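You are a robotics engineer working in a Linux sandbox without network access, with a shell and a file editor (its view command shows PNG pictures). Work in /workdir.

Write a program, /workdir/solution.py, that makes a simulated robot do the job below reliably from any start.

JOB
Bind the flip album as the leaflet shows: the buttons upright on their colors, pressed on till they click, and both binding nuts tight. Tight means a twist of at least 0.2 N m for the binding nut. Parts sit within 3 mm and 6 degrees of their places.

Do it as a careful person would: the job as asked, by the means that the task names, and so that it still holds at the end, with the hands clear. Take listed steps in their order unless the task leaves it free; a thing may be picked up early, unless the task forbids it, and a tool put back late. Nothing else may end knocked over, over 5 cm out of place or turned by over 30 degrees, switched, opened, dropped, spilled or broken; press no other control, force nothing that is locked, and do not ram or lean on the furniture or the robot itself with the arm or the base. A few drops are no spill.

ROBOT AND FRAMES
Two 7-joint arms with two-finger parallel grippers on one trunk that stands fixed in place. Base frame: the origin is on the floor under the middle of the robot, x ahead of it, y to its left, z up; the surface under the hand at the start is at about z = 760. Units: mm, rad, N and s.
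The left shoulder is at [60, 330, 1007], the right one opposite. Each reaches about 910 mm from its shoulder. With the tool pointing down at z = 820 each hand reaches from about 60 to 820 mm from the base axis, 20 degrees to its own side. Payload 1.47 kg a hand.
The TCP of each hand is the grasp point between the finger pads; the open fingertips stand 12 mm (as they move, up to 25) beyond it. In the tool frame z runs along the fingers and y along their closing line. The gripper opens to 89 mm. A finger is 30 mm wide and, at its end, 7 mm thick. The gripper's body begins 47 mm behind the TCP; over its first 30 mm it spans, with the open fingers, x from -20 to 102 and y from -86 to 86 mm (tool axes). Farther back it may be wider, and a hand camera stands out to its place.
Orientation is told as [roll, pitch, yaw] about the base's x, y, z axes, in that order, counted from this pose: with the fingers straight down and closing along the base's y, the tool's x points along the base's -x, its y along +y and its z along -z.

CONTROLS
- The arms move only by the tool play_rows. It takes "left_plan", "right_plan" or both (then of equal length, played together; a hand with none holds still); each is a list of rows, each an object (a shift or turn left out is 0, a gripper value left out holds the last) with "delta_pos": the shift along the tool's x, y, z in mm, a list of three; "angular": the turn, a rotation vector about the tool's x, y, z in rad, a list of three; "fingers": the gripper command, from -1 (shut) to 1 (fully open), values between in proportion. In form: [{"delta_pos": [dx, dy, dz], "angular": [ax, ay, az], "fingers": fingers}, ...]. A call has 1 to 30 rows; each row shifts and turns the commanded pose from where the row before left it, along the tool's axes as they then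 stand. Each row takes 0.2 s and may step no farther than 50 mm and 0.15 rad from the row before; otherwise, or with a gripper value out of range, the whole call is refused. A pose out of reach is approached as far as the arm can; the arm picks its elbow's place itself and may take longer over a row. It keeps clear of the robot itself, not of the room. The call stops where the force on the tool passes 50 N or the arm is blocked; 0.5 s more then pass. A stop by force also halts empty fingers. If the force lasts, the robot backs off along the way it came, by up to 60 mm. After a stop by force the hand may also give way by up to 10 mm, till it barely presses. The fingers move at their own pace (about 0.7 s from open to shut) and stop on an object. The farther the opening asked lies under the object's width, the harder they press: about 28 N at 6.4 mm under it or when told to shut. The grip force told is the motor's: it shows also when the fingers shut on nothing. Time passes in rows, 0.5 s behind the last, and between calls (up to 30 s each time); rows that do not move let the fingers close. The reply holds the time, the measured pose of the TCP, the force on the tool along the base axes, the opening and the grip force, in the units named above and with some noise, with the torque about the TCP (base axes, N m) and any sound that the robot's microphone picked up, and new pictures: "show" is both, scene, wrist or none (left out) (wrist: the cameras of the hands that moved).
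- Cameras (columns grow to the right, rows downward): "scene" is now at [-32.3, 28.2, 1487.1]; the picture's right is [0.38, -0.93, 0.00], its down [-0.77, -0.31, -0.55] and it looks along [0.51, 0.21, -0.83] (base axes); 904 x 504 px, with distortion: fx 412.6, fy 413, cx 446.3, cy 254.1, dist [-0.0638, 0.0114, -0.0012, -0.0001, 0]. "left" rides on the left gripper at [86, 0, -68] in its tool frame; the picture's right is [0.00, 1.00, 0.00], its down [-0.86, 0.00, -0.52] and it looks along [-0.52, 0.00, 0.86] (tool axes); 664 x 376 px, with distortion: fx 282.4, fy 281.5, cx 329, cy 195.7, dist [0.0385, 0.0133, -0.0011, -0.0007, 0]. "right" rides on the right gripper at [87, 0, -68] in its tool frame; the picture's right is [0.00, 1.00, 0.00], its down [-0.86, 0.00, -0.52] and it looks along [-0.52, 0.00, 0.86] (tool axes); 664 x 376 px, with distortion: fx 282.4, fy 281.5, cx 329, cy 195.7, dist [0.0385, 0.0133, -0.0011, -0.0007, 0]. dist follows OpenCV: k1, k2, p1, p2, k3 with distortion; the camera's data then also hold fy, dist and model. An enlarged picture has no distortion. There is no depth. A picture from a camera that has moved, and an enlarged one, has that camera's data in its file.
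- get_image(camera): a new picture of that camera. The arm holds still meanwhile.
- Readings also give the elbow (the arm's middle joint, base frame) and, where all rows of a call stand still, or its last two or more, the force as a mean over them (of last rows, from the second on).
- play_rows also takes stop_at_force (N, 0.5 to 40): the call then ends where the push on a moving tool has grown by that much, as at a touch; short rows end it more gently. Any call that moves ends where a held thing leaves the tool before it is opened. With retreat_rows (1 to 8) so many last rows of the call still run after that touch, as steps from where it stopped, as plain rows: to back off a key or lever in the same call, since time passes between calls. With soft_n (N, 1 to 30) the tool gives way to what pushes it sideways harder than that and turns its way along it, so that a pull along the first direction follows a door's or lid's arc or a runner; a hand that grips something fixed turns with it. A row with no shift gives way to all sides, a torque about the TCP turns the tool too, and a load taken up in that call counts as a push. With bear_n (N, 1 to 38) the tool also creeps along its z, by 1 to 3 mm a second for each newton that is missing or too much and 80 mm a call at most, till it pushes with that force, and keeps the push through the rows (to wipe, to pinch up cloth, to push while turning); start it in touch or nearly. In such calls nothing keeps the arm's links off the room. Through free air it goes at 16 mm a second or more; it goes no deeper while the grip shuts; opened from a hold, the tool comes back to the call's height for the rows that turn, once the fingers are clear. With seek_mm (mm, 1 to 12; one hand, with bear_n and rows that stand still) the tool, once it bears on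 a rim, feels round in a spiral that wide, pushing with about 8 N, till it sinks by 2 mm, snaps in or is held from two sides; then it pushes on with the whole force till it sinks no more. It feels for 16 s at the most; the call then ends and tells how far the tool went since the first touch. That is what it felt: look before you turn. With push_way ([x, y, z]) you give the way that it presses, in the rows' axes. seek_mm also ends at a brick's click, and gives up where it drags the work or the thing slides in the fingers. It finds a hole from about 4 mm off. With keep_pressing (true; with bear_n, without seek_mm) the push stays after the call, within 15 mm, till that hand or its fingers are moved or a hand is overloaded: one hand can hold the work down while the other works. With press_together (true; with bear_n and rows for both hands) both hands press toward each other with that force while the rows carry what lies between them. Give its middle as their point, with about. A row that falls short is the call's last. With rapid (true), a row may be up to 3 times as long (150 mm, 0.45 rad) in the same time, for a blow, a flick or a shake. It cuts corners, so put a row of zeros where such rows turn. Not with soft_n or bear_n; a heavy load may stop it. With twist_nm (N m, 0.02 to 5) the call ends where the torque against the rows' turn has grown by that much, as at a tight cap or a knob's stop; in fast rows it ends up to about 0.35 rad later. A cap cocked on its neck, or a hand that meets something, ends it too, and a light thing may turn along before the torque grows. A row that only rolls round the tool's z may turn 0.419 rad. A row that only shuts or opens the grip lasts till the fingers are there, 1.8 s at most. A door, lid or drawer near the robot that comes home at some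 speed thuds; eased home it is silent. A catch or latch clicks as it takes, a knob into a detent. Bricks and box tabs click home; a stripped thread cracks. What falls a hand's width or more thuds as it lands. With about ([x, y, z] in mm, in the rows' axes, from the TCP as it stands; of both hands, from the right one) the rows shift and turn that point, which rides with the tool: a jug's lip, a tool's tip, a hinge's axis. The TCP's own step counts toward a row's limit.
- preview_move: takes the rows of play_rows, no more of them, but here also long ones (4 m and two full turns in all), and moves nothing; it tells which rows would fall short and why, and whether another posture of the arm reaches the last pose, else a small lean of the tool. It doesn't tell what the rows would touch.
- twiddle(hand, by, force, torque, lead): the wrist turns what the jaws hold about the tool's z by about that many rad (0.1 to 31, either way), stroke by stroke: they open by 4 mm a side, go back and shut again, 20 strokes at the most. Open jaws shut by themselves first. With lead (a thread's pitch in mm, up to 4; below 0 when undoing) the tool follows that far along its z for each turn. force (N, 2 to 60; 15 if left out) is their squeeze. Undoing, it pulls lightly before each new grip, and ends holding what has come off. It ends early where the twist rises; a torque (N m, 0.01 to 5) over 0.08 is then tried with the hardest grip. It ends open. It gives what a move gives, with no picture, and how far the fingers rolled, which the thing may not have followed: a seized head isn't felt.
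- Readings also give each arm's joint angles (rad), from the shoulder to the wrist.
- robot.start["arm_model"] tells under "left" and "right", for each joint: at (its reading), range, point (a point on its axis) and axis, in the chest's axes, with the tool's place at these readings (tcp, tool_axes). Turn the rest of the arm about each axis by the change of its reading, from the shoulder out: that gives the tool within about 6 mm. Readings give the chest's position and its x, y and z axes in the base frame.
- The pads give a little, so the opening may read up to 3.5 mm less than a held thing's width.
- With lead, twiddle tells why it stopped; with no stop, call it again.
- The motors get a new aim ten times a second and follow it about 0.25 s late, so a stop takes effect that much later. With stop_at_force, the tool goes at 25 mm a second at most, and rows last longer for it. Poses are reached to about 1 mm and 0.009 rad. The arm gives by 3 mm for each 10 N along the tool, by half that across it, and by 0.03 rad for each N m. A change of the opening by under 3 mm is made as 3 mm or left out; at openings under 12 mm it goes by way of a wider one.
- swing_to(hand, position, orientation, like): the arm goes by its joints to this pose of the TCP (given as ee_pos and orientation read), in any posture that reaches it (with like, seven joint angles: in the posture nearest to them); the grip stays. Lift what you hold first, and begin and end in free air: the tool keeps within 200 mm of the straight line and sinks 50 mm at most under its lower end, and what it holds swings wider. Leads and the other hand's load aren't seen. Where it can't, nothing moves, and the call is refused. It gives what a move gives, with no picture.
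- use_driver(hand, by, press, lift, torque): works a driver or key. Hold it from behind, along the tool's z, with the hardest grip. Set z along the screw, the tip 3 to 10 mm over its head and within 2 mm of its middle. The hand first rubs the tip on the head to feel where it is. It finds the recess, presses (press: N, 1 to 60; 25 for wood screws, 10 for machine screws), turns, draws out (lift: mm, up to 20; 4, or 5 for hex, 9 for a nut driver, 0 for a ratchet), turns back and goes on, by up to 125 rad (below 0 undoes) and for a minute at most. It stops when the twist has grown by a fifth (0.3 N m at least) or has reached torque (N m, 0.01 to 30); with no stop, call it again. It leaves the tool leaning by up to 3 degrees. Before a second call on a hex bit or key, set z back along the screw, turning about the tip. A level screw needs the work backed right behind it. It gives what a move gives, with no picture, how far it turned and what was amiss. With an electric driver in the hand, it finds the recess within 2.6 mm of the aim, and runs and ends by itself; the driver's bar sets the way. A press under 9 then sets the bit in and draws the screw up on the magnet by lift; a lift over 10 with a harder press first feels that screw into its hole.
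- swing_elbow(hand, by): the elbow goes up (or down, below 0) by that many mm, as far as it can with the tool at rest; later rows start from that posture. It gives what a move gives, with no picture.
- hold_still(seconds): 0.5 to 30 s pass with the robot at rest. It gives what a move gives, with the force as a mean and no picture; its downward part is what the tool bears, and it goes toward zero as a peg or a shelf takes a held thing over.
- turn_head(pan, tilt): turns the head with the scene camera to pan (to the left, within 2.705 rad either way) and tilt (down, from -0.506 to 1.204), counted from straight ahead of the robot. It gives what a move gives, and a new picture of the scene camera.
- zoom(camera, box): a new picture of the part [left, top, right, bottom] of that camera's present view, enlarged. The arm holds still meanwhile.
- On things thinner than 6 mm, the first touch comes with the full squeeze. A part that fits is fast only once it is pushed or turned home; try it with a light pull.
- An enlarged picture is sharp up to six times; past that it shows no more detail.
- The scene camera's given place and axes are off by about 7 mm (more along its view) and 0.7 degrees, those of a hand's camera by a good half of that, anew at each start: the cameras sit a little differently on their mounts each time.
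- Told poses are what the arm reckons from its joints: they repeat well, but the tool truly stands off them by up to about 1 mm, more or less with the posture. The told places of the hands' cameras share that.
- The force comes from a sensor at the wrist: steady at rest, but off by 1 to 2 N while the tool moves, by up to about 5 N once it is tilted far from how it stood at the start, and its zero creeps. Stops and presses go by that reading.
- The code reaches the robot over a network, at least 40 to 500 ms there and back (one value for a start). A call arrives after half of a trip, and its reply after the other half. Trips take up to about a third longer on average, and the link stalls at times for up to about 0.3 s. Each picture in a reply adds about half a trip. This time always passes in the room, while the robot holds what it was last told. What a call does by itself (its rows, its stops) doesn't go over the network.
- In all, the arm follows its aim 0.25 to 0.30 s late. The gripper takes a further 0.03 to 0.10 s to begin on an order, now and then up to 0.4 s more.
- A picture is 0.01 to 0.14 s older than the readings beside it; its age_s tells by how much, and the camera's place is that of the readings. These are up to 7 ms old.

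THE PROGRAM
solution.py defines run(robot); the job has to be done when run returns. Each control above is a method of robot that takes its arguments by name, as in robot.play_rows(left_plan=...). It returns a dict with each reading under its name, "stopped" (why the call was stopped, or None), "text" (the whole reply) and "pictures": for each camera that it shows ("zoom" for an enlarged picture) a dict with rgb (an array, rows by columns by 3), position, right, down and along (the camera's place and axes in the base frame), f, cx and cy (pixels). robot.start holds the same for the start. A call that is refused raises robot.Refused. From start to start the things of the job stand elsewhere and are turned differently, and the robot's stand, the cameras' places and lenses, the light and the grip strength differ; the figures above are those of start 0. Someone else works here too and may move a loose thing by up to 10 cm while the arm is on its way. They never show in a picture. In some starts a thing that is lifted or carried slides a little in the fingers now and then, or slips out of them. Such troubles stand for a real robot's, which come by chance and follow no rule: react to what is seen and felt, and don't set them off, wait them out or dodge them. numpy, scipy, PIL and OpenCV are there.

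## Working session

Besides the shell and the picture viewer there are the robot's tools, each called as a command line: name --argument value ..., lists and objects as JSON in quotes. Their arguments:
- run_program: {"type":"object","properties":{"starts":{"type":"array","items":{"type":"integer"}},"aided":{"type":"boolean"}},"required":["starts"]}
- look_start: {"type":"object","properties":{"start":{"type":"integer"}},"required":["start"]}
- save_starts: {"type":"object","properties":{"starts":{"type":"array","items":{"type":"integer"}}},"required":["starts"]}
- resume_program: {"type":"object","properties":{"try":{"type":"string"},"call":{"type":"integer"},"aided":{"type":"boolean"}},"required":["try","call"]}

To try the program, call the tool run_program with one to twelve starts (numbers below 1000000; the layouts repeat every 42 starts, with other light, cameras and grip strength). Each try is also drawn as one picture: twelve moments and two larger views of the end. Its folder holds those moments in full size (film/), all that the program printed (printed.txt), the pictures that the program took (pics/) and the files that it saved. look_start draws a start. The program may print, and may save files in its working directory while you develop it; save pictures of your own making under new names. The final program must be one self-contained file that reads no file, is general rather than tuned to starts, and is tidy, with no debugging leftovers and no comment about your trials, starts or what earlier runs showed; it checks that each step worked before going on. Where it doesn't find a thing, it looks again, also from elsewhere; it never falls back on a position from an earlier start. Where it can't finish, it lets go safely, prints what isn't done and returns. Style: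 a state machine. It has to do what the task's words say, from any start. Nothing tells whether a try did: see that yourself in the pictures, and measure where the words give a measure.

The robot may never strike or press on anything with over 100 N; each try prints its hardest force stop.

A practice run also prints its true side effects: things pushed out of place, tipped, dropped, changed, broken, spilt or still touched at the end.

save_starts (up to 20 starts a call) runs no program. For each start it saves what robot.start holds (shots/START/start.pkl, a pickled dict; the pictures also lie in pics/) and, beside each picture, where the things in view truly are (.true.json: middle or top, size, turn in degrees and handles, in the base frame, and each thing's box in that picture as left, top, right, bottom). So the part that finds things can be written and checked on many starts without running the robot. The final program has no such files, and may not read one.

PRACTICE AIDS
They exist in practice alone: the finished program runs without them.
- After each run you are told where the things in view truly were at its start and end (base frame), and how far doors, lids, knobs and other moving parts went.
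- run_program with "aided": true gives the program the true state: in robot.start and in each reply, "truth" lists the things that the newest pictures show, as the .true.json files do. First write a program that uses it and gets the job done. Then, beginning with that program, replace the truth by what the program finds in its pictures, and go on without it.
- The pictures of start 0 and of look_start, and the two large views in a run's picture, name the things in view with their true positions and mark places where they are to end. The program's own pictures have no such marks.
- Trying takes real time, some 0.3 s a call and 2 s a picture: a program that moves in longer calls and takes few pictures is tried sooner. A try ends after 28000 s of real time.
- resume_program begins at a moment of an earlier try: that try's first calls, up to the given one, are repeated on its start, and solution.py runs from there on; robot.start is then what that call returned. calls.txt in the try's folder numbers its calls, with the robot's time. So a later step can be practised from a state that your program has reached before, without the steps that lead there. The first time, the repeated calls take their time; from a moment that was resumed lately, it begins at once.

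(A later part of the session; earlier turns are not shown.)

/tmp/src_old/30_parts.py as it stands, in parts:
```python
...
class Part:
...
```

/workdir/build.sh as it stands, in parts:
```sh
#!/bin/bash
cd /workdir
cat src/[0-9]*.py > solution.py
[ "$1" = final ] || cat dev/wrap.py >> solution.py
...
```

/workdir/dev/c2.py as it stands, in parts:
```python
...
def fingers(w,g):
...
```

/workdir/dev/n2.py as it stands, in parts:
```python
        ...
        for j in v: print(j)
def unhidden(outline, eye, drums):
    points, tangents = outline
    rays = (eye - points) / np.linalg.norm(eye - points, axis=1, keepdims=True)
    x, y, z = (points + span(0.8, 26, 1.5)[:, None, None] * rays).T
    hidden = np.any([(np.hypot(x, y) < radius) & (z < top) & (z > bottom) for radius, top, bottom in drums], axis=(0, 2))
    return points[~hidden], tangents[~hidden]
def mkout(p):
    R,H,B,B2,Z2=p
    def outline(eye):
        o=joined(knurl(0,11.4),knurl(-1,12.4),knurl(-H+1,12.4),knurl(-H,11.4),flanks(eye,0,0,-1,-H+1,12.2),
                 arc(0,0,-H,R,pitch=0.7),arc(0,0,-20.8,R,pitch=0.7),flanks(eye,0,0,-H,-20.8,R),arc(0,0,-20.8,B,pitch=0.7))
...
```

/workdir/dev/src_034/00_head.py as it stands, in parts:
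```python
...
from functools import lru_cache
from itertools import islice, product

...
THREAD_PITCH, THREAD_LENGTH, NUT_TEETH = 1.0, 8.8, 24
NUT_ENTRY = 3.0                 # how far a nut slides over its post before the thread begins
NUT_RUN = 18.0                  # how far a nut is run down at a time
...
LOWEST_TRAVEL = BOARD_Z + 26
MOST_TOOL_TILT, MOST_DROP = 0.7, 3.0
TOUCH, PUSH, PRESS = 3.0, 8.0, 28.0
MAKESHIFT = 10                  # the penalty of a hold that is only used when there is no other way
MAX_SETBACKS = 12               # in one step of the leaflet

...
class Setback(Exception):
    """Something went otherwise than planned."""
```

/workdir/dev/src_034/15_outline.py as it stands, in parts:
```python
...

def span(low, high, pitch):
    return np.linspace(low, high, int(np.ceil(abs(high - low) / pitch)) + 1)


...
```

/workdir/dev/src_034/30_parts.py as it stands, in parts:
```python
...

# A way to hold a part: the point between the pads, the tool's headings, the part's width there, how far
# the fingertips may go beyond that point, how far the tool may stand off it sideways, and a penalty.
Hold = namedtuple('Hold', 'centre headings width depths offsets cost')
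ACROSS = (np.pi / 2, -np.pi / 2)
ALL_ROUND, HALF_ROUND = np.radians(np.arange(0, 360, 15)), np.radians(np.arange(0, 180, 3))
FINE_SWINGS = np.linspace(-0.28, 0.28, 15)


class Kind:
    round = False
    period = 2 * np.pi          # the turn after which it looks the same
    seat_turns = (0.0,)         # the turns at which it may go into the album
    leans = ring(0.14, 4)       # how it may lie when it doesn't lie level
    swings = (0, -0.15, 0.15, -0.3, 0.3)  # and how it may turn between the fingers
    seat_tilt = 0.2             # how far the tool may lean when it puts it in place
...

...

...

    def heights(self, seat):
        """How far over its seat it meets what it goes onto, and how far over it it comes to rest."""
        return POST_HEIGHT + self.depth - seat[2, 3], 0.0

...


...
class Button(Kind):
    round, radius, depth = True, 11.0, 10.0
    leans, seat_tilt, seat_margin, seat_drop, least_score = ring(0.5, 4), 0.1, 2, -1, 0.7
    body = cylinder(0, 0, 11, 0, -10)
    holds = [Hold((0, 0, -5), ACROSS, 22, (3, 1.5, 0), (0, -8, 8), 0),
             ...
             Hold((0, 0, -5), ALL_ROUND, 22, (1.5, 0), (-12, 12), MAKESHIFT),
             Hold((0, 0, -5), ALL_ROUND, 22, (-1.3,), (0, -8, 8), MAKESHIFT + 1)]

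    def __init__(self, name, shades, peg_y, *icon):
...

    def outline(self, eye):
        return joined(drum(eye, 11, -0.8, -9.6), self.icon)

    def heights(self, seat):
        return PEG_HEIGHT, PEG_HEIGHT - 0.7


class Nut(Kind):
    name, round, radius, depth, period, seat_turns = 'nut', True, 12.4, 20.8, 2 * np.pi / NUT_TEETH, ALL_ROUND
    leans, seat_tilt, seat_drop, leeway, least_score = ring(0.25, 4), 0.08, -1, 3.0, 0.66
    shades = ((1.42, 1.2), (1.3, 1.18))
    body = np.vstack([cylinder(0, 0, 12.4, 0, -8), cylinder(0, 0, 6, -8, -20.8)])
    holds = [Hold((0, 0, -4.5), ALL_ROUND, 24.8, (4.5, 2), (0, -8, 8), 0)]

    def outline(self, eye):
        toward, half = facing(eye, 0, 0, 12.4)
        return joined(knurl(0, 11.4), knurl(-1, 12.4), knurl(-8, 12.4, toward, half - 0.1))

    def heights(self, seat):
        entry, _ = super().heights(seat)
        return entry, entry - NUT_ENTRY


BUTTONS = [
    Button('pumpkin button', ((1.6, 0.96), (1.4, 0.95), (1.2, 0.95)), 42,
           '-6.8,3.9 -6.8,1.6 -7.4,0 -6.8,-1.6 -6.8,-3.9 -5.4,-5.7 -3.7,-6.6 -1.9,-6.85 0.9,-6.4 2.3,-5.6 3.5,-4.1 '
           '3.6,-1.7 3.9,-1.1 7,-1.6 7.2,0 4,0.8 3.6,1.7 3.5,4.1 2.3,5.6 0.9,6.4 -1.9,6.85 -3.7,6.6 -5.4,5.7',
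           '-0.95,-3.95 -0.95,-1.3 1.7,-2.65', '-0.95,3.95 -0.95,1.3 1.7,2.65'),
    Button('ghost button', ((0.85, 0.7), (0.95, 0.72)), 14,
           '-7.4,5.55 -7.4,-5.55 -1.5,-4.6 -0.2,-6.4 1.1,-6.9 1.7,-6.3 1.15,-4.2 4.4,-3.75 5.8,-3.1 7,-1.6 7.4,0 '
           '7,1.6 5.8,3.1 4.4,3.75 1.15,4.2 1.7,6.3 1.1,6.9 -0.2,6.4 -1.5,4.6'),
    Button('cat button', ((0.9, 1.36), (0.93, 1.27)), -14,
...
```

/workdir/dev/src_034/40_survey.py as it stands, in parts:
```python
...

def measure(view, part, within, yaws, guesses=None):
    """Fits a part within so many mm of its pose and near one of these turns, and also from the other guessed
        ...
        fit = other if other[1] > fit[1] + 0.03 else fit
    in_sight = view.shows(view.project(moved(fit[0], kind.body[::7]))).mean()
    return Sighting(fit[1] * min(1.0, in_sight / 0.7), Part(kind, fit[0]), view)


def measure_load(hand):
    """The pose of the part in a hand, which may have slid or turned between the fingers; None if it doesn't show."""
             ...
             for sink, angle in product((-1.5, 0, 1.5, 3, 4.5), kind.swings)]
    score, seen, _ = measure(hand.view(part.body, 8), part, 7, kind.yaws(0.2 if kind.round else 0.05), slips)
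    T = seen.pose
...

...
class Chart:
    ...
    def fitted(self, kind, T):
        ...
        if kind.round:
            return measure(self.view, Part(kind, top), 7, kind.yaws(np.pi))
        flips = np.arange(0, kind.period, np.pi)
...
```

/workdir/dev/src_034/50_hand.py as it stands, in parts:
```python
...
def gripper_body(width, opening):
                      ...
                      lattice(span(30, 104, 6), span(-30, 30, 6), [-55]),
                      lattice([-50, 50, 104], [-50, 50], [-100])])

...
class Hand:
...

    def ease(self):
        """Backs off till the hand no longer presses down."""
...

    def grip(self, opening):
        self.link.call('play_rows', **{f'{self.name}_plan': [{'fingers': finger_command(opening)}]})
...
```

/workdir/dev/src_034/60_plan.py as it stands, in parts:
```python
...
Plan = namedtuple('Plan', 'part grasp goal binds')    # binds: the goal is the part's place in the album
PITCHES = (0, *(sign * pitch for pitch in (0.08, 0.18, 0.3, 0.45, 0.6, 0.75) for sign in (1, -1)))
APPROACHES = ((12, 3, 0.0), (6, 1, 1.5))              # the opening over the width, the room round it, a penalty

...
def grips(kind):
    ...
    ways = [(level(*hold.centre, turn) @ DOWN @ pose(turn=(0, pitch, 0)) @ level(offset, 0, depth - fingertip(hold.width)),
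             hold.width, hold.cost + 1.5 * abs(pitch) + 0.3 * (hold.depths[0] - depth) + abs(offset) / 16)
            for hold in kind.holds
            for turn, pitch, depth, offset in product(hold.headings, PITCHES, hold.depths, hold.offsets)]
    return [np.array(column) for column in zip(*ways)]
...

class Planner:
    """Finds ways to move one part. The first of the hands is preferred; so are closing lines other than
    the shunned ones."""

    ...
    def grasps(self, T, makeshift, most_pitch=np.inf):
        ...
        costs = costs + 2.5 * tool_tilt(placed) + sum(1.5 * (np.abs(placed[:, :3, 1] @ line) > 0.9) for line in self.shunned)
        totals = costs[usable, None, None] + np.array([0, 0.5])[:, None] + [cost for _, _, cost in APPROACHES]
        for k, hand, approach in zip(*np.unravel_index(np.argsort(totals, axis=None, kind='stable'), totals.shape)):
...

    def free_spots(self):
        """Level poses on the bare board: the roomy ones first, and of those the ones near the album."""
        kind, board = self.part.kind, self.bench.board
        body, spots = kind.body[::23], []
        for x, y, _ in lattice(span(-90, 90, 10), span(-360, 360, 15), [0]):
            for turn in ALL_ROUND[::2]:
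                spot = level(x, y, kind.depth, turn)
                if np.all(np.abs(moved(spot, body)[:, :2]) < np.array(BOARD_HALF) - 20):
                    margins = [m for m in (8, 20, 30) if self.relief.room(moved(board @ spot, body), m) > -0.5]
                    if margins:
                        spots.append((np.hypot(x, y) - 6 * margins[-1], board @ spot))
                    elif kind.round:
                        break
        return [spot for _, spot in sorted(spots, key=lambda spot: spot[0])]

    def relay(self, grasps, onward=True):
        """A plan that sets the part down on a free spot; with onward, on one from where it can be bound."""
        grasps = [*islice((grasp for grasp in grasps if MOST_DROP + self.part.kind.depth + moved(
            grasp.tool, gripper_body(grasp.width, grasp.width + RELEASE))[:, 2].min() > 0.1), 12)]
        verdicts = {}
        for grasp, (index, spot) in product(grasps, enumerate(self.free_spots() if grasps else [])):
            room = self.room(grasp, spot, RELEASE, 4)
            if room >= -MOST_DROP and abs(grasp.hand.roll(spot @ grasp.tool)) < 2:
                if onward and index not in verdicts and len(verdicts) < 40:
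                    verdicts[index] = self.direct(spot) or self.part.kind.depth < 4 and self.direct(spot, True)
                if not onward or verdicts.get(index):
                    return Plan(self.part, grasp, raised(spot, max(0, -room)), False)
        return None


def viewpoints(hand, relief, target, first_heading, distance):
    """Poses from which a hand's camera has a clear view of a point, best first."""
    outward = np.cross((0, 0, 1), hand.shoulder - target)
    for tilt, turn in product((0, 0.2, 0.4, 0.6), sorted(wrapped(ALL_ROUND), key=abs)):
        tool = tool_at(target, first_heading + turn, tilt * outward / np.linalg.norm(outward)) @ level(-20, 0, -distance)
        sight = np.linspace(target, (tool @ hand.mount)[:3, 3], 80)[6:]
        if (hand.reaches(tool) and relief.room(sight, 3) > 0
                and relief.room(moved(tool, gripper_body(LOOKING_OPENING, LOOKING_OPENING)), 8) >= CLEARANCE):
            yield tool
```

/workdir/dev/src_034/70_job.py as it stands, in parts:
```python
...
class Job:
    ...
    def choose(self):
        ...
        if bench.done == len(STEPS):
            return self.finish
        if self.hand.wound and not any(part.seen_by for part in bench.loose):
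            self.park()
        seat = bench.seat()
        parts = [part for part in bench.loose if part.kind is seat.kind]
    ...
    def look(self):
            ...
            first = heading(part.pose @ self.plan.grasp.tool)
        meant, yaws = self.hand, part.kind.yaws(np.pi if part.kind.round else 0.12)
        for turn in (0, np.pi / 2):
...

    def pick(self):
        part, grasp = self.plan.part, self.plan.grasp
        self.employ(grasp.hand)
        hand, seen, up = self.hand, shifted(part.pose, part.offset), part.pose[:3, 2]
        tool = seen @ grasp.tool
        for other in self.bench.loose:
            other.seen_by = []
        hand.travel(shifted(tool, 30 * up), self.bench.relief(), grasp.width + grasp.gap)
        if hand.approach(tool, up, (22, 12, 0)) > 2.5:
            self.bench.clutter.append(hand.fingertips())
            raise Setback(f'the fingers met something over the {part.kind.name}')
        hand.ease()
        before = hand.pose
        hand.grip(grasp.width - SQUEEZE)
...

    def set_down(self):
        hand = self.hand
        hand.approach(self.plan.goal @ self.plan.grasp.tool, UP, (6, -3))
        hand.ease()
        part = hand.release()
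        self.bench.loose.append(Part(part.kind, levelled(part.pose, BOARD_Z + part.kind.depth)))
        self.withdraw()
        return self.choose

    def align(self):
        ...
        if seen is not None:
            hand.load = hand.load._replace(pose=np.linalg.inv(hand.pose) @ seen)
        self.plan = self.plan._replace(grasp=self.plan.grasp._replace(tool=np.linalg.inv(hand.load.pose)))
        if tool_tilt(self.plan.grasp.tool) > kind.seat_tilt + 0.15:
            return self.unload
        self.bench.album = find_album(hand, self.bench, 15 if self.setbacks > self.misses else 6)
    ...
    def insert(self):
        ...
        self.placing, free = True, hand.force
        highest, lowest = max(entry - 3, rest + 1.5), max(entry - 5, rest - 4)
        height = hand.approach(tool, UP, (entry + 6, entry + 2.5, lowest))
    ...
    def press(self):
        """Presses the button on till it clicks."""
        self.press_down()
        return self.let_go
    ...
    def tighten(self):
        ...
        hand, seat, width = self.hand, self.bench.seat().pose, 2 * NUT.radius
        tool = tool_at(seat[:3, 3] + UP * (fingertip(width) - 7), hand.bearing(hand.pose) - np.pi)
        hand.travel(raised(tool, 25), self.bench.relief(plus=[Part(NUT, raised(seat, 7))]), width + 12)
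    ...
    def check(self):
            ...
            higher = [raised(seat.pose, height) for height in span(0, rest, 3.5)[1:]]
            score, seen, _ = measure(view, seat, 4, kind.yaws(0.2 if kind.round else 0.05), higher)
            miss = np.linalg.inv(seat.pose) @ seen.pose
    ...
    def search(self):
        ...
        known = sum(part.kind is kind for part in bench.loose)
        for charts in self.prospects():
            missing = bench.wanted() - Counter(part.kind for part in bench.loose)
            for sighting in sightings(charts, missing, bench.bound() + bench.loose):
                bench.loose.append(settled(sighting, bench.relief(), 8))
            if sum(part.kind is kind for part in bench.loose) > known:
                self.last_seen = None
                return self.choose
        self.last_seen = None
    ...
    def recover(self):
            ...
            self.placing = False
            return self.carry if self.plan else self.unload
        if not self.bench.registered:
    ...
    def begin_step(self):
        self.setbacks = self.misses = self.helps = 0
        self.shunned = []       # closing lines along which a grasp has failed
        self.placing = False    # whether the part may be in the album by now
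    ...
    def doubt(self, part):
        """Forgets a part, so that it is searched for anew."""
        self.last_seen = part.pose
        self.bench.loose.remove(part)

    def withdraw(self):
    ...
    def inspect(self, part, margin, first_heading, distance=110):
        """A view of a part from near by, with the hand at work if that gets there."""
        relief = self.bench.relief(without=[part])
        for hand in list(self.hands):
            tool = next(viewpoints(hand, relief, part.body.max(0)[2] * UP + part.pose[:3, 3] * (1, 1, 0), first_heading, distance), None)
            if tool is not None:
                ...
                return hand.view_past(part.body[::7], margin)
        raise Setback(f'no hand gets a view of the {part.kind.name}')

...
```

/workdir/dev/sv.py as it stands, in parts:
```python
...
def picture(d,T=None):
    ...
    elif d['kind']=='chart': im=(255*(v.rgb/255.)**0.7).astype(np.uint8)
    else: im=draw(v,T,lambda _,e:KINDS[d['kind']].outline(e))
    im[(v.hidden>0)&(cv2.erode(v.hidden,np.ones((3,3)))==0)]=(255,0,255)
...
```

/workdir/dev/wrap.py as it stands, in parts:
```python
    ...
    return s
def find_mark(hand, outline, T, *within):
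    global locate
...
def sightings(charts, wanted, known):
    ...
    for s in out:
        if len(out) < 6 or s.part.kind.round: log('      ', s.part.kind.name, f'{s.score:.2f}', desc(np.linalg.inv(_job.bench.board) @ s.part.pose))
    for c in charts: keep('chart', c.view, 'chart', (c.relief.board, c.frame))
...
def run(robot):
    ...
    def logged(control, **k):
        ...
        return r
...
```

View /workdir/pics/m.png

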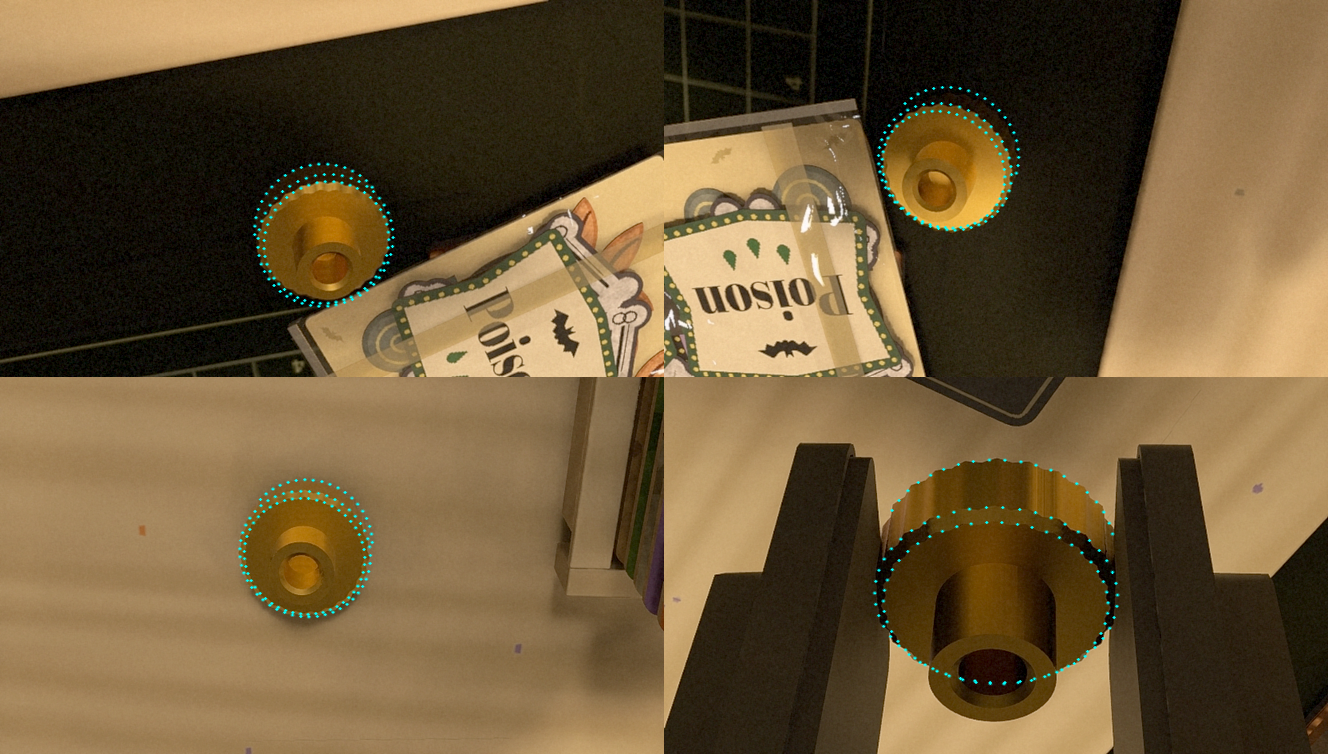

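```bash
cd /workdir; PYTHONPATH=dev python - <<'E'
from ed import *
# ---- constants
sub('00_head.py',"NUT_ENTRY = 3.0 ","NUT_ENTRY = 2.6 ")
sub('00_head.py',"from itertools import islice, product","from itertools import combinations, islice, product")
sub('00_head.py',"MOST_TOOL_TILT, MOST_DROP = 0.7, 3.0\n","""MOST_TOOL_TILT, MOST_LEAN = 0.7, 1.25  # as it picks a part up, and as it sets one down
MOST_DROP, RIGHTING_DROP = 3.0, 12.0   # how far over the ground it lets go of a part, and of an overturned one
""")
sub('00_head.py',"MAX_SETBACKS = 12               # in one step of the leaflet","MAX_SETBACKS, MAX_RELAYS = 14, 10      # in one step of the leaflet")
# ---- outlines
sub('15_outline.py','def span(','''def unhidden(outline, eye, drums):
    """What shows of an outline from eye past these cylinders (radius, top, bottom) about the z axis."""
    points, tangents = outline
    rays = (eye - points) / np.linalg.norm(eye - points, axis=1, keepdims=True)
    x, y, z = (points + span(0.8, 26, 1.5)[:, None, None] * rays).T
    hidden = np.any([(np.hypot(x, y) < radius) & (z < top) & (z > bottom) for radius, top, bottom in drums], axis=(0, 2))
    return points[~hidden], tangents[~hidden]


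def span(''')
# ---- parts
between('30_parts.py','# A way to hold a part','ACROSS =','''# A way to hold a part: the point between the pads, the tool's headings, the part's width there, how far
# the fingertips may go beyond that point, how far the tool may stand off it sideways, a penalty, and how
# far the tool may be pitched from straight down.
PITCHES = (0, *(sign * pitch for pitch in (0.08, 0.18, 0.3, 0.45, 0.6, 0.75) for sign in (1, -1)))
Hold = namedtuple('Hold', 'centre headings width depths offsets cost pitches', defaults=[PITCHES])
RIGHTING = np.array([0.5, 0.6])  # a part picked up with the tool pitched so far can be given a quarter turn
OVERTURNED = (np.pi / 2, -np.pi / 2, np.pi)
''')
sub('30_parts.py',"    swings = (0, -0.15","    topples = ()                # the tilts at which it lies when it is overturned\n    swings = (0, -0.15")
sub('30_parts.py',"  # and how it may turn between the fingers","  # how it may turn between the fingers")
sub('30_parts.py','''    leans, seat_tilt, seat_margin, seat_drop, least_score = ring(0.5, 4), 0.1, 2, -1, 0.7
''','''    leans, topples = ring(0.5, 4), (np.pi / 2, np.pi)
    seat_tilt, seat_margin, seat_drop, least_score = 0.1, 2, -1, 0.7
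''')
sub('30_parts.py','''             Hold((0, 0, -5), ALL_ROUND, 22, (-1.3,), (0, -8, 8), MAKESHIFT + 1)]
''','''             Hold((0, 0, -5), ALL_ROUND, 22, (-1.3,), (0, -8, 8), MAKESHIFT + 1),
             Hold((0, 0, -5), ALL_ROUND, 22, (3, 1), (0, 4), 0, np.pi / 2 - RIGHTING),
             Hold((0, 0, -5), ALL_ROUND, 22, (1.5, 0.5), (-4, -8), 0, (np.pi - 0.37,)),
             Hold((0, 0, -5), ALL_ROUND, 22, (3, 1.5, 0), (0, -8, 8), MAKESHIFT, OVERTURNED)]
    rims = joined(arc(0, 0, -0.8, 11), arc(0, 0, -9.6, 11), arc(0, 0, -10, 2.6, pitch=0.4))
''')
sub('30_parts.py','''        return joined(drum(eye, 11, -0.8, -9.6), self.icon)
''','''        return joined(drum(eye, 11, -0.8, -9.6), self.icon)

    def shape(self, eye):
        return unhidden(joined(self.rims, flanks(eye, 0, 0, -0.8, -9.6, 11)), eye, [(10.9, -0.8, -9.6)])
''')
between('30_parts.py','class Nut(Kind):','    def heights(self, seat):\n        entry, _','''class Nut(Kind):
    name, round, radius, depth, period, seat_turns = 'nut', True, 12.4, 18.0, 2 * np.pi / NUT_TEETH, ALL_ROUND
    leans, topples = ring(0.25, 4), (0.98, np.pi / 2, np.pi)
    seat_tilt, seat_drop, leeway, least_score = 0.08, -1, 3.0, 0.66
    shades = ((1.42, 1.2), (1.3, 1.18))
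    body = np.vstack([cylinder(0, 0, 12.4, 0, -9), cylinder(0, 0, 6, -9, -18)])
    holds = [Hold((0, 0, -4.5), ALL_ROUND, 24.8, (4, 2), (0, -8, 8), 0),
             Hold((0, 0, -4.5), ALL_ROUND, 24.8, (3, 1), (0, 4), 0, np.pi / 2 - RIGHTING),
             Hold((0, 0, -14.5), ALL_ROUND, 12, (0,), (0,), 0, np.pi - RIGHTING),
             Hold((0, 0, -4.5), ALL_ROUND, 24.8, (3, 1.5), (0, -8, 8), MAKESHIFT, OVERTURNED),
             Hold((0, 0, -14.5), ALL_ROUND, 12, (3,), (0, -8, 8), MAKESHIFT, (np.pi,))]
    crown = joined(knurl(0, 11.57), knurl(-1, 12.58))
    rims = joined(crown, knurl(-8.2, 12.58), knurl(-9, 11.57),
                  *(arc(0, 0, z, radius, pitch=0.7) for z, radius in ((-9, 6), (-18, 6), (-18, 4.05))))

    def outline(self, eye):
        toward, half = facing(eye, 0, 0, 12.58)
        return joined(self.crown, knurl(-8.1, 12.58, toward, half - 0.1))

    def shape(self, eye):
        sides = flanks(eye, 0, 0, -1, -8.2, 12.5), flanks(eye, 0, 0, -9, -18, 6)
        return unhidden(joined(self.rims, *sides), eye, [(11.5, 0, -9), (5.9, -9, -18)])

''')
sub('30_parts.py','''class Kind:
''','''class Kind:
    """Each kind gives its outline(eye) as it stands upright; one that may topple also its shape(eye) from any side."""
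''')
# ---- survey
sub('40_survey.py','def measure_load(hand):','''def evidence(sighting, outline):
    """How much speaks for a fit: the points of its outline that lie on edges, less those that don't."""
    eye = moved(np.linalg.inv(sighting.part.pose), sighting.view.camera[:3, 3])
    return (2 * sighting.score - 1) * len(outline(eye)[0])


def measure_round(view, part, within):
    """Fits a round part within so many mm of its place, whichever way it is turned or overturned."""
    kind, middle, ground = part.kind, level(*part.middle), part.body[:, 2].min()
    if tilt_of(part.pose) > MOST_TOOL_TILT:
        part = Part(kind, raised(view.slid(middle, ground + kind.depth / 2), kind.depth / 2))
    fits = [(measure(view, part, within, kind.yaws(np.pi)), kind.outline)]
    for tilt in kind.topples:
        lying = pose(turn=(0, tilt, 0)) @ level(0, 0, kind.depth / 2)

        def outline(eye):
            points, tangents = kind.shape(moved(np.linalg.inv(lying), eye))
            return moved(lying, points), tangents @ lying[:3, :3].T

        guess = view.slid(middle, ground - moved(lying, kind.body)[:, 2].min())
        T, score = locate(view, outline, [guess], within + 6, np.arange(0, 2 * np.pi, 0.2), kind.spread,
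                          max(0.5, 1.3 * view.mm_per_pixel(part.middle)))
        fits.append((sighted(view, Part(kind, T @ lying), score), kind.shape))
    return max(fits, key=lambda fit: evidence(*fit))[0]


def measure_load(hand):''')
sub('40_survey.py','''    in_sight = view.shows(view.project(moved(fit[0], kind.body[::7]))).mean()
    return Sighting(fit[1] * min(1.0, in_sight / 0.7), Part(kind, fit[0]), view)
''','''    return sighted(view, Part(kind, fit[0]), fit[1])
''')
sub('40_survey.py','def measure(view,','''def sighted(view, part, score):
    """A fit counts for less if little of the part is in sight."""
    return Sighting(score * min(1.0, view.shows(view.project(part.body[::7])).mean() / 0.7), part, view)


def measure(view,''')
sub('40_survey.py',"kind.yaws(0.2 if kind.round else 0.05), slips)","kind.yaws(np.pi if kind.round else 0.05), slips)")
sub('40_survey.py',"return measure(self.view, Part(kind, top), 7, kind.yaws(np.pi))","return measure_round(self.view, Part(kind, top), 7)")
# ---- hand
sub('50_hand.py',"""                      lattice([-50, 50, 104], [-50, 50], [-100])])""","""                      lattice([-50, 50, 104], [-50, 50], [-100]), lattice([-60], span(-45, 45, 10), span(-100, -320, 12))])""")
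between('50_hand.py','    def ease(self):','    def grip(','''    def ease(self, free=0.0):
        """Backs off till the push is no longer much over free."""
        for _ in range(3):
            if self.push - free > TOUCH:
                self.go(raised(self.aim, GIVE * (self.push - free - 1)))

''')
# ---- planner
sub('60_plan.py',"PITCHES = (0, *(sign * pitch for pitch in (0.08, 0.18, 0.3, 0.45, 0.6, 0.75) for sign in (1, -1)))\n","")
sub('60_plan.py',"1.5 * abs(pitch) + 0.3","1.5 * abs(pitch - hold.pitches[0]) + 0.3")
sub('60_plan.py',"product(hold.headings, PITCHES,","product(hold.headings, hold.pitches,")
sub('60_plan.py','class Planner:','''def laid_down(kind, grasp):
    """The most upright pose in which a part can be set down with this grasp, counted from the ground."""
    pitch = np.arctan2(grasp.tool[2, 0], -grasp.tool[2, 2])
    quarters = np.ceil((abs(pitch) - MOST_LEAN) / (np.pi / 2))
    T = pose(turn=-np.sign(pitch) * quarters * np.pi / 2 * grasp.tool[:3, 1])
    return raised(T, -moved(T, kind.body)[:, 2].min())


def drop(kind, grasp):
    """How far over the ground the part may be when it is set down with this grasp; the gripper gets there first."""
    body = gripper_body(grasp.width, grasp.width + RELEASE)
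    return max(MOST_DROP, 0.1 - moved(laid_down(kind, grasp) @ grasp.tool, body)[:, 2].min())


class Planner:''')
sub('60_plan.py','''    """Finds ways to move one part. The first of the hands is preferred; so are closing lines other than
    the shunned ones."""''','''    """Finds ways to move one part. The first of the hands is preferred; so are closing lines other than
    the shunned ones, and fingers that keep away from what stands behind the board."""''')
sub('60_plan.py','''        totals = costs[usable''','''        fingers = np.linalg.inv(self.bench.board)[0] @ placed
        behind = fingers[:, 3] + 15 * np.abs(fingers[:, 0]) + (widths / 2 + 20) * np.abs(fingers[:, 1]) - BOARD_HALF[0] - 20
        costs += (0.03 + 0.15 * len(self.shunned)) * np.maximum(0, behind)
        totals = costs[usable''')
between('60_plan.py','    def free_spots(self):','def viewpoints','''    def free_spots(self):
        """Level poses on the bare board with room for the part: the roomy ones first, and of those the ones near the album."""
        kind, board = self.part.kind, self.bench.board
        body, spots = kind.body[::23] + kind.depth * UP, []
        for x, y, _ in lattice(span(-90, 90, 10), span(-360, 360, 15), [0]):
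            for turn in ALL_ROUND[::2]:
                spot = level(x, y, 0, turn)
                if np.all(np.abs(moved(spot, body)[:, :2]) < np.array(BOARD_HALF) - 20):
                    margins = [m for m in (8, 20, 30) if self.relief.room(moved(board @ spot, body), m) > -0.5]
                    if margins:
                        spots.append((np.hypot(x, y) - 6 * margins[-1], board @ spot))
                    elif kind.round:
                        break
        return [spot for _, spot in sorted(spots, key=lambda spot: spot[0])]

    def leads_on(self, T):
        """Whether the part can be bound from T or, if it is overturned there, be given a quarter turn."""
        if tilt_of(T) > MOST_TOOL_TILT:
            return any(self.grasps(T, False))
        return self.direct(T) or self.part.kind.depth < 4 and self.direct(T, True)

    def relay(self, grasps, onward=True):
        """A plan that sets the part down on a free spot; with onward, on one from where the job goes on."""
        kind, verdicts = self.part.kind, {}
        drops = sorted(((drop(kind, grasp), grasp) for grasp in islice(grasps, 400)), key=lambda pair: pair[0])
        drops = [pair for pair in drops[:12] if pair[0] <= (RIGHTING_DROP if kind.topples else MOST_DROP)]
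        spots = self.free_spots() if drops else []
        for height, grasp in drops:
            for T in spots @ laid_down(kind, grasp) if spots else ():
                tool, key = T @ grasp.tool, T.round().tobytes() + T[:3, :3].round(1).tobytes()
                room = self.room(grasp, T, RELEASE, 4)
                if room >= -height and abs(grasp.hand.roll(tool)) < 2 - tool_tilt(tool):
                    if onward and key not in verdicts and len(verdicts) < 40:
                        verdicts[key] = self.leads_on(T)
                    if not onward or verdicts.get(key):
                        return Plan(self.part, grasp, raised(T, max(0, -room)), False)
        return None


''')
# ---- job
sub('70_job.py',"""            return self.finish
""","""            return self.finish
        if self.relays > MAX_RELAYS:
            return self.give_up
""")
between('70_job.py','        meant, yaws = self.hand','    def pick(self):','''        meant = self.hand
        with suppress(OutOfSight):
            for turn in (0, np.pi / 2):
                view = self.inspect(part, 22, first + turn)
                sighting = measure_round(view, part, 12) if part.kind.round else measure(view, part, 12, part.kind.yaws(0.12))
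                if sighting.score >= part.kind.least_score:
                    self.bench.update(part, sighting)
                    self.bench.clutter.append(find_clutter(view, self.bench, part))
                    part.seen_by += [meant, self.hand]
                    return self.choose
        self.doubt(part)
        raise Setback(f'the {part.kind.name} is not where it was seen')

''')
sub('00_head.py','''    """Something went otherwise than planned."""
''','''    """Something went otherwise than planned."""


class OutOfSight(Setback):
    """No hand camera can be brought to a place."""
''')
sub('70_job.py',"raise Setback(f'no hand gets a view","raise OutOfSight(f'no hand gets a view")
sub('70_job.py','''        hand, seen, up = self.hand, shifted(part.pose, part.offset), part.pose[:3, 2]
        tool = seen @ grasp.tool
''','''        hand, seen = self.hand, shifted(part.pose, part.offset)
        tool, up = seen @ grasp.tool, seen[:3, 2] if tilt_of(seen) < MOST_TOOL_TILT else UP
''')
sub('70_job.py','''        if hand.approach(tool, up, (22, 12, 0)) > 2.5:
            self.bench.clutter.append(hand.fingertips())
''','''        free = hand.push
        if hand.approach(tool, up, (22, 12, 0)) > 2.5:
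            self.bench.clutter.append(hand.fingertips())
            self.shunned.append(tool[:3, 1])
''')
sub('70_job.py','''        hand.ease()
        before = hand.pose''','''        hand.ease(free)
        before = hand.pose''')
between('70_job.py','    def set_down(self):','        self.withdraw()\n        return self.choose','''    def set_down(self):
        hand, goal, free = self.hand, self.plan.goal, self.hand.push
        hand.approach(goal @ self.plan.grasp.tool, UP, (6, -3))
        hand.ease(free)
        kind = hand.release().kind
        self.bench.loose.append(Part(kind, raised(goal, BOARD_Z - moved(goal, kind.body)[:, 2].min())))
        self.relays += 1
''')
sub('70_job.py','''            hand.load = hand.load._replace(pose=np.linalg.inv(hand.pose) @ seen)
''','''            hand.load = hand.load._replace(pose=np.linalg.inv(hand.pose) @ seen)
        elif self.setbacks < 5:
            raise Setback(f'the {kind.name} does not show clearly in the fingers')
''')
sub('70_job.py',"highest, lowest = max(entry - 3, rest + 1.5), max(entry - 5, rest - 4)","highest, lowest = max(entry - 3, rest + 1.5 + 0.2 * self.misses), max(entry - 5, rest - 4)")
sub('70_job.py','''        """Presses the button on till it clicks."""
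''','''        """Presses the button on till it clicks, unless it has slid in the fingers since it was measured."""
        seen = measure_load(self.hand)
        if seen is not None and self.setbacks < 3:
            slip = np.linalg.inv(self.hand.carried.pose) @ seen
            if np.hypot(*slip[:2, 3]) > 1.5 or abs(yaw_of(slip)) > 0.05 or tilt_of(slip) > 0.08:
                raise Setback('the button has slid in the fingers')
''')
sub('70_job.py',"(fingertip(width) - 7), hand.bearing","(fingertip(width) - 5), hand.bearing")
sub('70_job.py',"measure(view, seat, 4, kind.yaws(0.2 if kind.round else 0.05), higher)","measure(view, seat, 4, kind.yaws(np.pi if kind.round else 0.05), higher)")
sub('70_job.py',"""            for sighting in sightings(charts, missing, bench.bound() + bench.loose):""","""            for sighting in sightings(charts, missing, bench.bound() + bench.loose + false):""")
sub('70_job.py',"""        for charts in self.prospects():""","""        false = [part for part, again in combinations(self.doubted, 2) if same_place(part, again)]
        for charts in self.prospects():""")
sub('70_job.py',"""        self.last_seen = None
        self.setbacks += 3""","""        self.last_seen, self.doubted = None, []
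        self.setbacks += 3""")
sub('70_job.py',"return self.carry if self.plan else self.unload","return self.carry if self.plan and self.setbacks % 4 else self.unload")
sub('70_job.py',"self.setbacks = self.misses = self.helps = 0\n","self.setbacks = self.misses = self.helps = self.relays = 0\n        self.doubted = []       # parts that were seen from afar, but not from near by\n")
sub('70_job.py',"""        self.last_seen = part.pose
""","""        self.last_seen = part.pose
        self.doubted.append(part)
""")
sub('70_job.py',"tool = next(viewpoints(hand, relief, part.body.max(0)[2] * UP + part.pose[:3, 3] * (1, 1, 0), first_heading, distance), None)","tool = next(viewpoints(hand, relief, target, first_heading, distance), None)")
sub('70_job.py',"""        relief = self.bench.relief(without=[part])
        for hand in list""","""        relief, target = self.bench.relief(without=[part]), np.array([*part.middle[:2], part.body[:, 2].max()])
        for hand in list""")
E
./build.sh; cat > dev/o1.py <<'E'
from sv import *
ims=[]
for run,ids in (('034_start15',(95,96)),('033_start13',(93,94,95,101))):
    V=views(run)
    for i in ids:
        d=V[i]; v=mk(d); t=time.time()
        p=Part(NUT,raised(d['T'][0],-2.8))
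        s=measure_round(v,p,12); print(run,i,round(s.score,2),s.part.middle,np.degrees(tilt_of(s.part.pose)).round(1),round(time.time()-t,1))
        ims.append(draw(v,s.part.pose,lambda _,e:NUT.shape(e)))
grid(ims,3)
E
cd dev; OMP_NUM_THREADS=1 python o1.py
```

```text
034_start15 95 0.71 [725.89 -38.39 769.28] 179.6 0.7
034_start15 96 0.75 [726.23 -37.52 768.89] 179.7 0.6
033_start13 93 0.76 [641.74 123.79 754.91] 91.3 0.5
033_start13 94 0.72 [654.92  12.07 773.41] 179.4 0.7
033_start13 95 0.75 [654.87  11.64 773.14] 179.5 0.7
033_start13 101 0.7 [655.08  12.12 773.41] 179.5 0.6
```

View /workdir/pics/m.png

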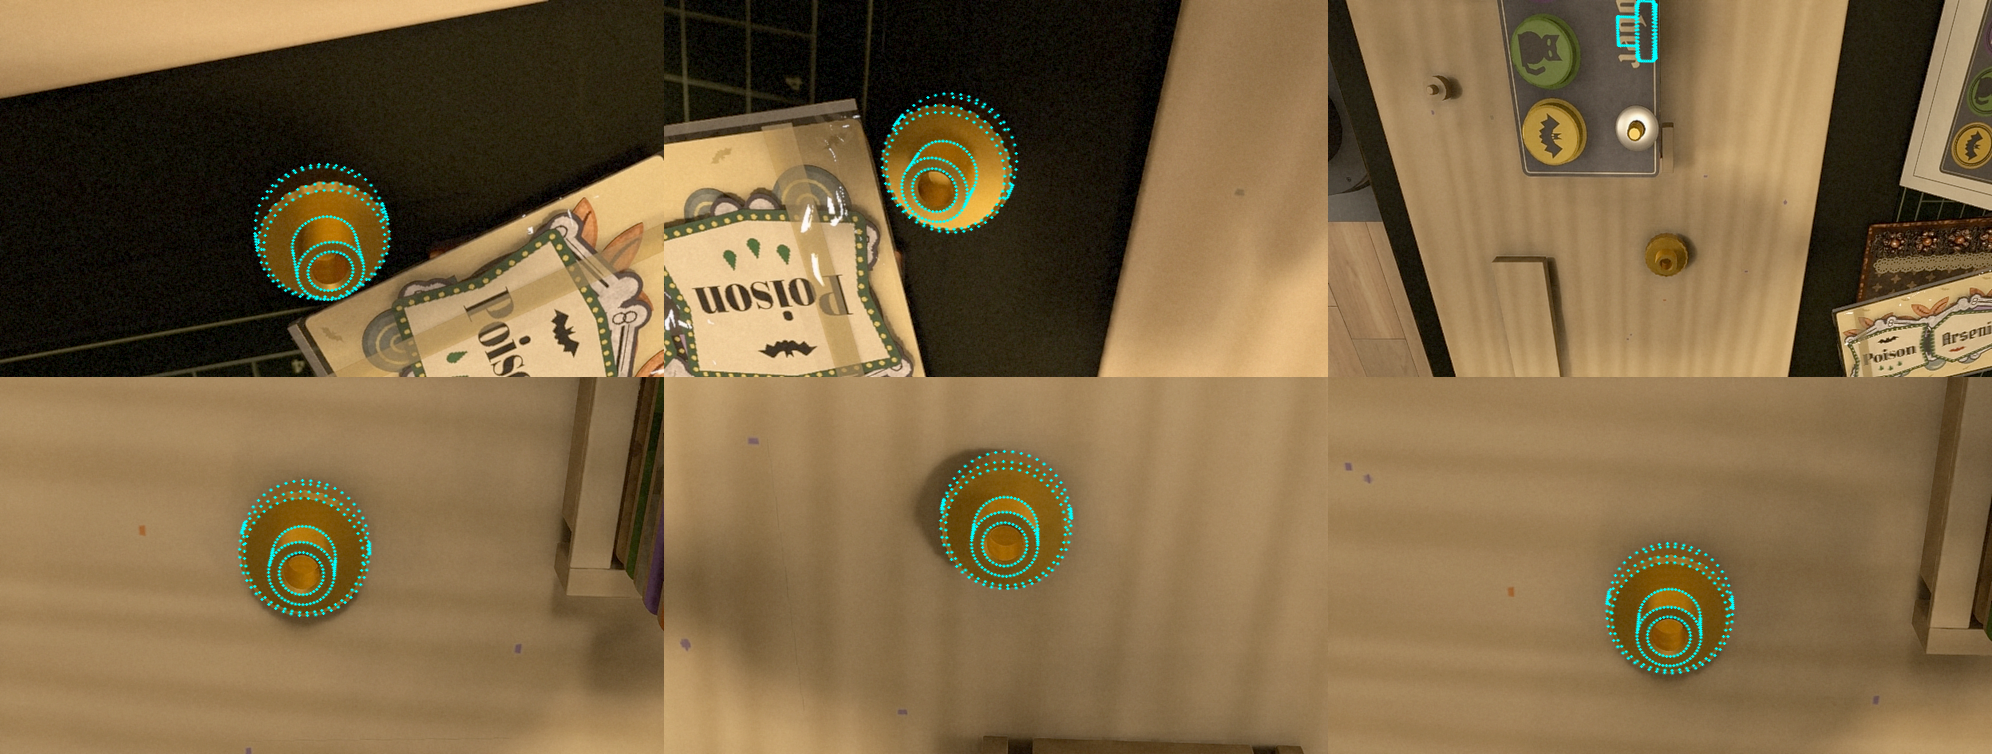

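```bash
cd /workdir; cat > dev/exp_flip.py <<'E'

# ---- experiment: overturn parts, then right them
_reg, _laid, _choose = Job.register, laid_down, Job.choose
def flip(job, part, pitch, angle):
    global laid_down
    kind = part.kind; holds = kind.holds
    centre, width = holds[0].centre, holds[0].width
    log('FLIP', kind.name, pitch, angle)
    def laid(kind, grasp):
        T = pose(turn=angle * grasp.tool[:3, 1]); return raised(T, -moved(T, kind.body)[:, 2].min())
    try:
        job.part, job.plan = part, None
        job.look()
        for rep in range(2):
            kind.holds = [Hold(centre, ALL_ROUND, width, (3, 1.5, 0.5), (0, -4, 4, -8), 0, (pitch,))]; grips.cache_clear(); laid_down = laid
            planner = Planner(job.bench, job.hands, [], part)
            planner.leads_on = lambda T: moved(np.linalg.inv(job.bench.board), T[:3, 3])[0] < 10 and abs(moved(np.linalg.inv(job.bench.board), T[:3, 3])[1]) > 0
            job.plan = planner.relay(planner.grasps(part.pose, False)) or planner.relay(planner.grasps(part.pose, False), False)
            if job.plan is None: log('no plan'); return None
            if job.plan.grasp.hand in part.seen_by: break
            job.look()
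        p = job.plan; log('   plan', p.grasp.hand.name, 'tool', desc(p.part.pose @ p.grasp.tool @ DOWN), 'goal', desc(p.goal @ p.grasp.tool @ DOWN))
        job.pick(); job.carry(); job.set_down(); job.relays = 0; job.bench.clutter = []
        return job.bench.loose[-1]
    except Setback as e:
        log('!! flip setback', e); job.withdraw()
        if job.hand.load: job.hand.release()
    finally:
        kind.holds = holds; grips.cache_clear(); laid_down = _laid
_todo = []
def _register(self):
    nxt = _reg(self); b = self.bench
    near = lambda k: sorted((p for p in b.loose if p.kind is k), key=lambda p: abs(moved(np.linalg.inv(b.board), p.middle)[0]))
    nuts = near(NUT); out = []
    for part, script in ((nuts[0], ((-0.5, np.pi / 2), (-0.5 - np.pi / 2, np.pi))), (nuts[-1], ((-0.4, 0.9),)),
                         (near(BUTTONS[0])[0], ((-0.37, np.pi / 2), (-0.5 - np.pi / 2, np.pi))), (near(BUTTONS[3])[0], ((-0.37, np.pi / 2),))):
        kind = part.kind
        for pitch, angle in script:
            if part is not None and (tilt_of(part.pose) < 2): part = flip(self, part, pitch, angle)
    for p in [p for p in b.loose if p.kind in (NUT, BUTTONS[0], BUTTONS[3])]:
        log('FORGET', p.kind.name, p.middle, np.degrees(tilt_of(p.pose)).round(), np.linalg.inv(b.board)[:2] @ [*p.middle, 1]); b.loose.remove(p)
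    self.park()
    for y in (-240, -120, 0, 120, 240):
        sightings([self.hand_chart(0, y, np.pi / 2)], Counter({NUT: 2, BUTTONS[0]: 1, BUTTONS[3]: 1}), b.loose)
    _todo.extend([BUTTONS[0], BUTTONS[3], NUT, NUT])
    next_one(self)
    return nxt
_done = []
def next_one(self):
    self.begin_step()
    if not _todo: self.bench.done = len(STEPS); return
    kind = _todo.pop(0); self.bench.done = [s.kind for s in STEPS].index(kind) + (kind is NUT and not _todo)
def choose_(self):
    nxt = _choose(self)
    if self.bench.done < len(STEPS) and self.plan and self.plan.binds and self.part.seen_by:
        log('RIGHTED', self.part.kind.name, desc(self.part.pose))
        self.part.kind = type(self.part.kind).__new__(type(self.part.kind)); self.part.kind.__dict__.update(self.bench.seat().kind.__dict__)
        next_one(self); return self.choose
    return nxt
Job.register, Job.choose = _register, choose_
Job.give_up = lambda self: (next_one(self), self.choose)[1]
E
python - <<'E'
s=open('/workdir/dev/wrap.py').read()
s=s.replace("""def find_mark(hand, outline, T, *within):""","""_measure_round = measure_round
def measure_round(view, part, within):
    q, _quiet[0] = _quiet[0], True
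    try: s = _measure_round(view, part, within)
    finally: _quiet[0] = q
    if not q:
        log(f'   measure#{len(_views)}', part.kind.name, f'{s.score:.2f}', 'shift', s.part.middle - part.middle, f'tilt {np.degrees(tilt_of(s.part.pose)):.0f}', desc(s.part.pose), truth_of(s.part))
        keep('measure', view, part.kind.name, (part.pose, s.part.pose))
    return s
def find_mark(hand, outline, T, *within):""")
s=s.replace("desc(np.linalg.inv(_job.bench.board) @ s.part.pose))","desc(np.linalg.inv(_job.bench.board) @ s.part.pose), f'tilt {np.degrees(tilt_of(s.part.pose)):.0f}')")
s=s.replace("""f"q {np.round(r[h + '_joint angles'][:3], 1)}" if len(k.get(h + '_plan', [])) > 10 or""","""f"q {np.round(r[h + '_joint angles'], 1)}" if len(k.get(h + '_plan', [])) > 10 or""")
open('/workdir/dev/wrap.py','w').write(s)
s=open('/workdir/dev/sv.py').read()
s=s.replace("lambda _,e:KINDS[d['kind']].outline(e))","lambda _,e:(KINDS[d['kind']].shape if tilt_of(T)>0.7 and KINDS[d['kind']].topples else KINDS[d['kind']].outline)(e))")
open('/workdir/dev/sv.py','w').write(s)
E
./build.sh; cat dev/exp_flip.py >> solution.py; cat dev/p2.py
```

```text
from p0 import *
rng=np.random.default_rng(int(sys.argv[1]))
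def leaning(kind,side,along,theta,yaw):
    # side: 0 back,1 left,2 front,3 right
    half=BOARD_HALF[side%2]
    rim=np.array([half+6/np.tan(theta),along,-6]); c=rim+kind.radius*np.array([-np.cos(theta),0,np.sin(theta)])+10*np.array([np.sin(theta),0,np.cos(theta)])
    return level(0,0,0,side*np.pi/2)@pose(c,(0,theta,0))@level(0,0,0,yaw)
n=0
for it in range(int(sys.argv[2])):
    job=setup(0); b=job.bench
    dx,dy=rng.choice([-50,0,50,100,150]),rng.choice([-200,-100,-50,0,50])
    b.move(level(dx,dy,0))
    nut=rng.random()<0.4
    advance(job,16+rng.integers(2) if nut else 10+rng.integers(4)); k=b.seat().kind
    b.loose=[p for p in b.loose if len(p.kind.riser)]
    mode=rng.choice(['table','board'] if nut else ['lean','lean','table','board']); side=rng.choice([0,0,0,2,2,3]) ; yaw=rng.uniform(-np.pi,np.pi)
    along=rng.uniform(-100,100) if side==3 else rng.uniform(-400,360)
    if mode=='lean': T=leaning(k,side,along,rng.uniform(0.28,0.58),yaw)
    elif mode=='table': T=level(0,0,0,side*np.pi/2)@level(BOARD_HALF[side%2]+(6.2 if nut else 11.2)+rng.uniform(0,8),along,k.depth-6,yaw)
    else: T=level(rng.uniform(-110,110),rng.uniform(-400,360),k.depth,yaw)
    part=Part(k,b.board@T)
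    if b.relief().room(part.body,3 if mode=='board' else 0)<(-0.5 if mode=='board' else -1.5): continue
    b.loose.append(part); part.seen_by=list(job.hands)
    t0=time.time(); plan=next(filter(None,job.plans([part])),None); dt=time.time()-t0; n+=1
    if plan is None or dt>8:
        P=Planner(b,job.hands,[],part)
        print('NONE' if plan is None else 'SLOW',k.name,b.done,mode,side,'board',dx,dy,desc(T),'grasps',[len(list(P.grasps(part.pose,m))) for m in (False,True)],f'{dt:.0f}s',flush=True)
print(n,'cases')
```

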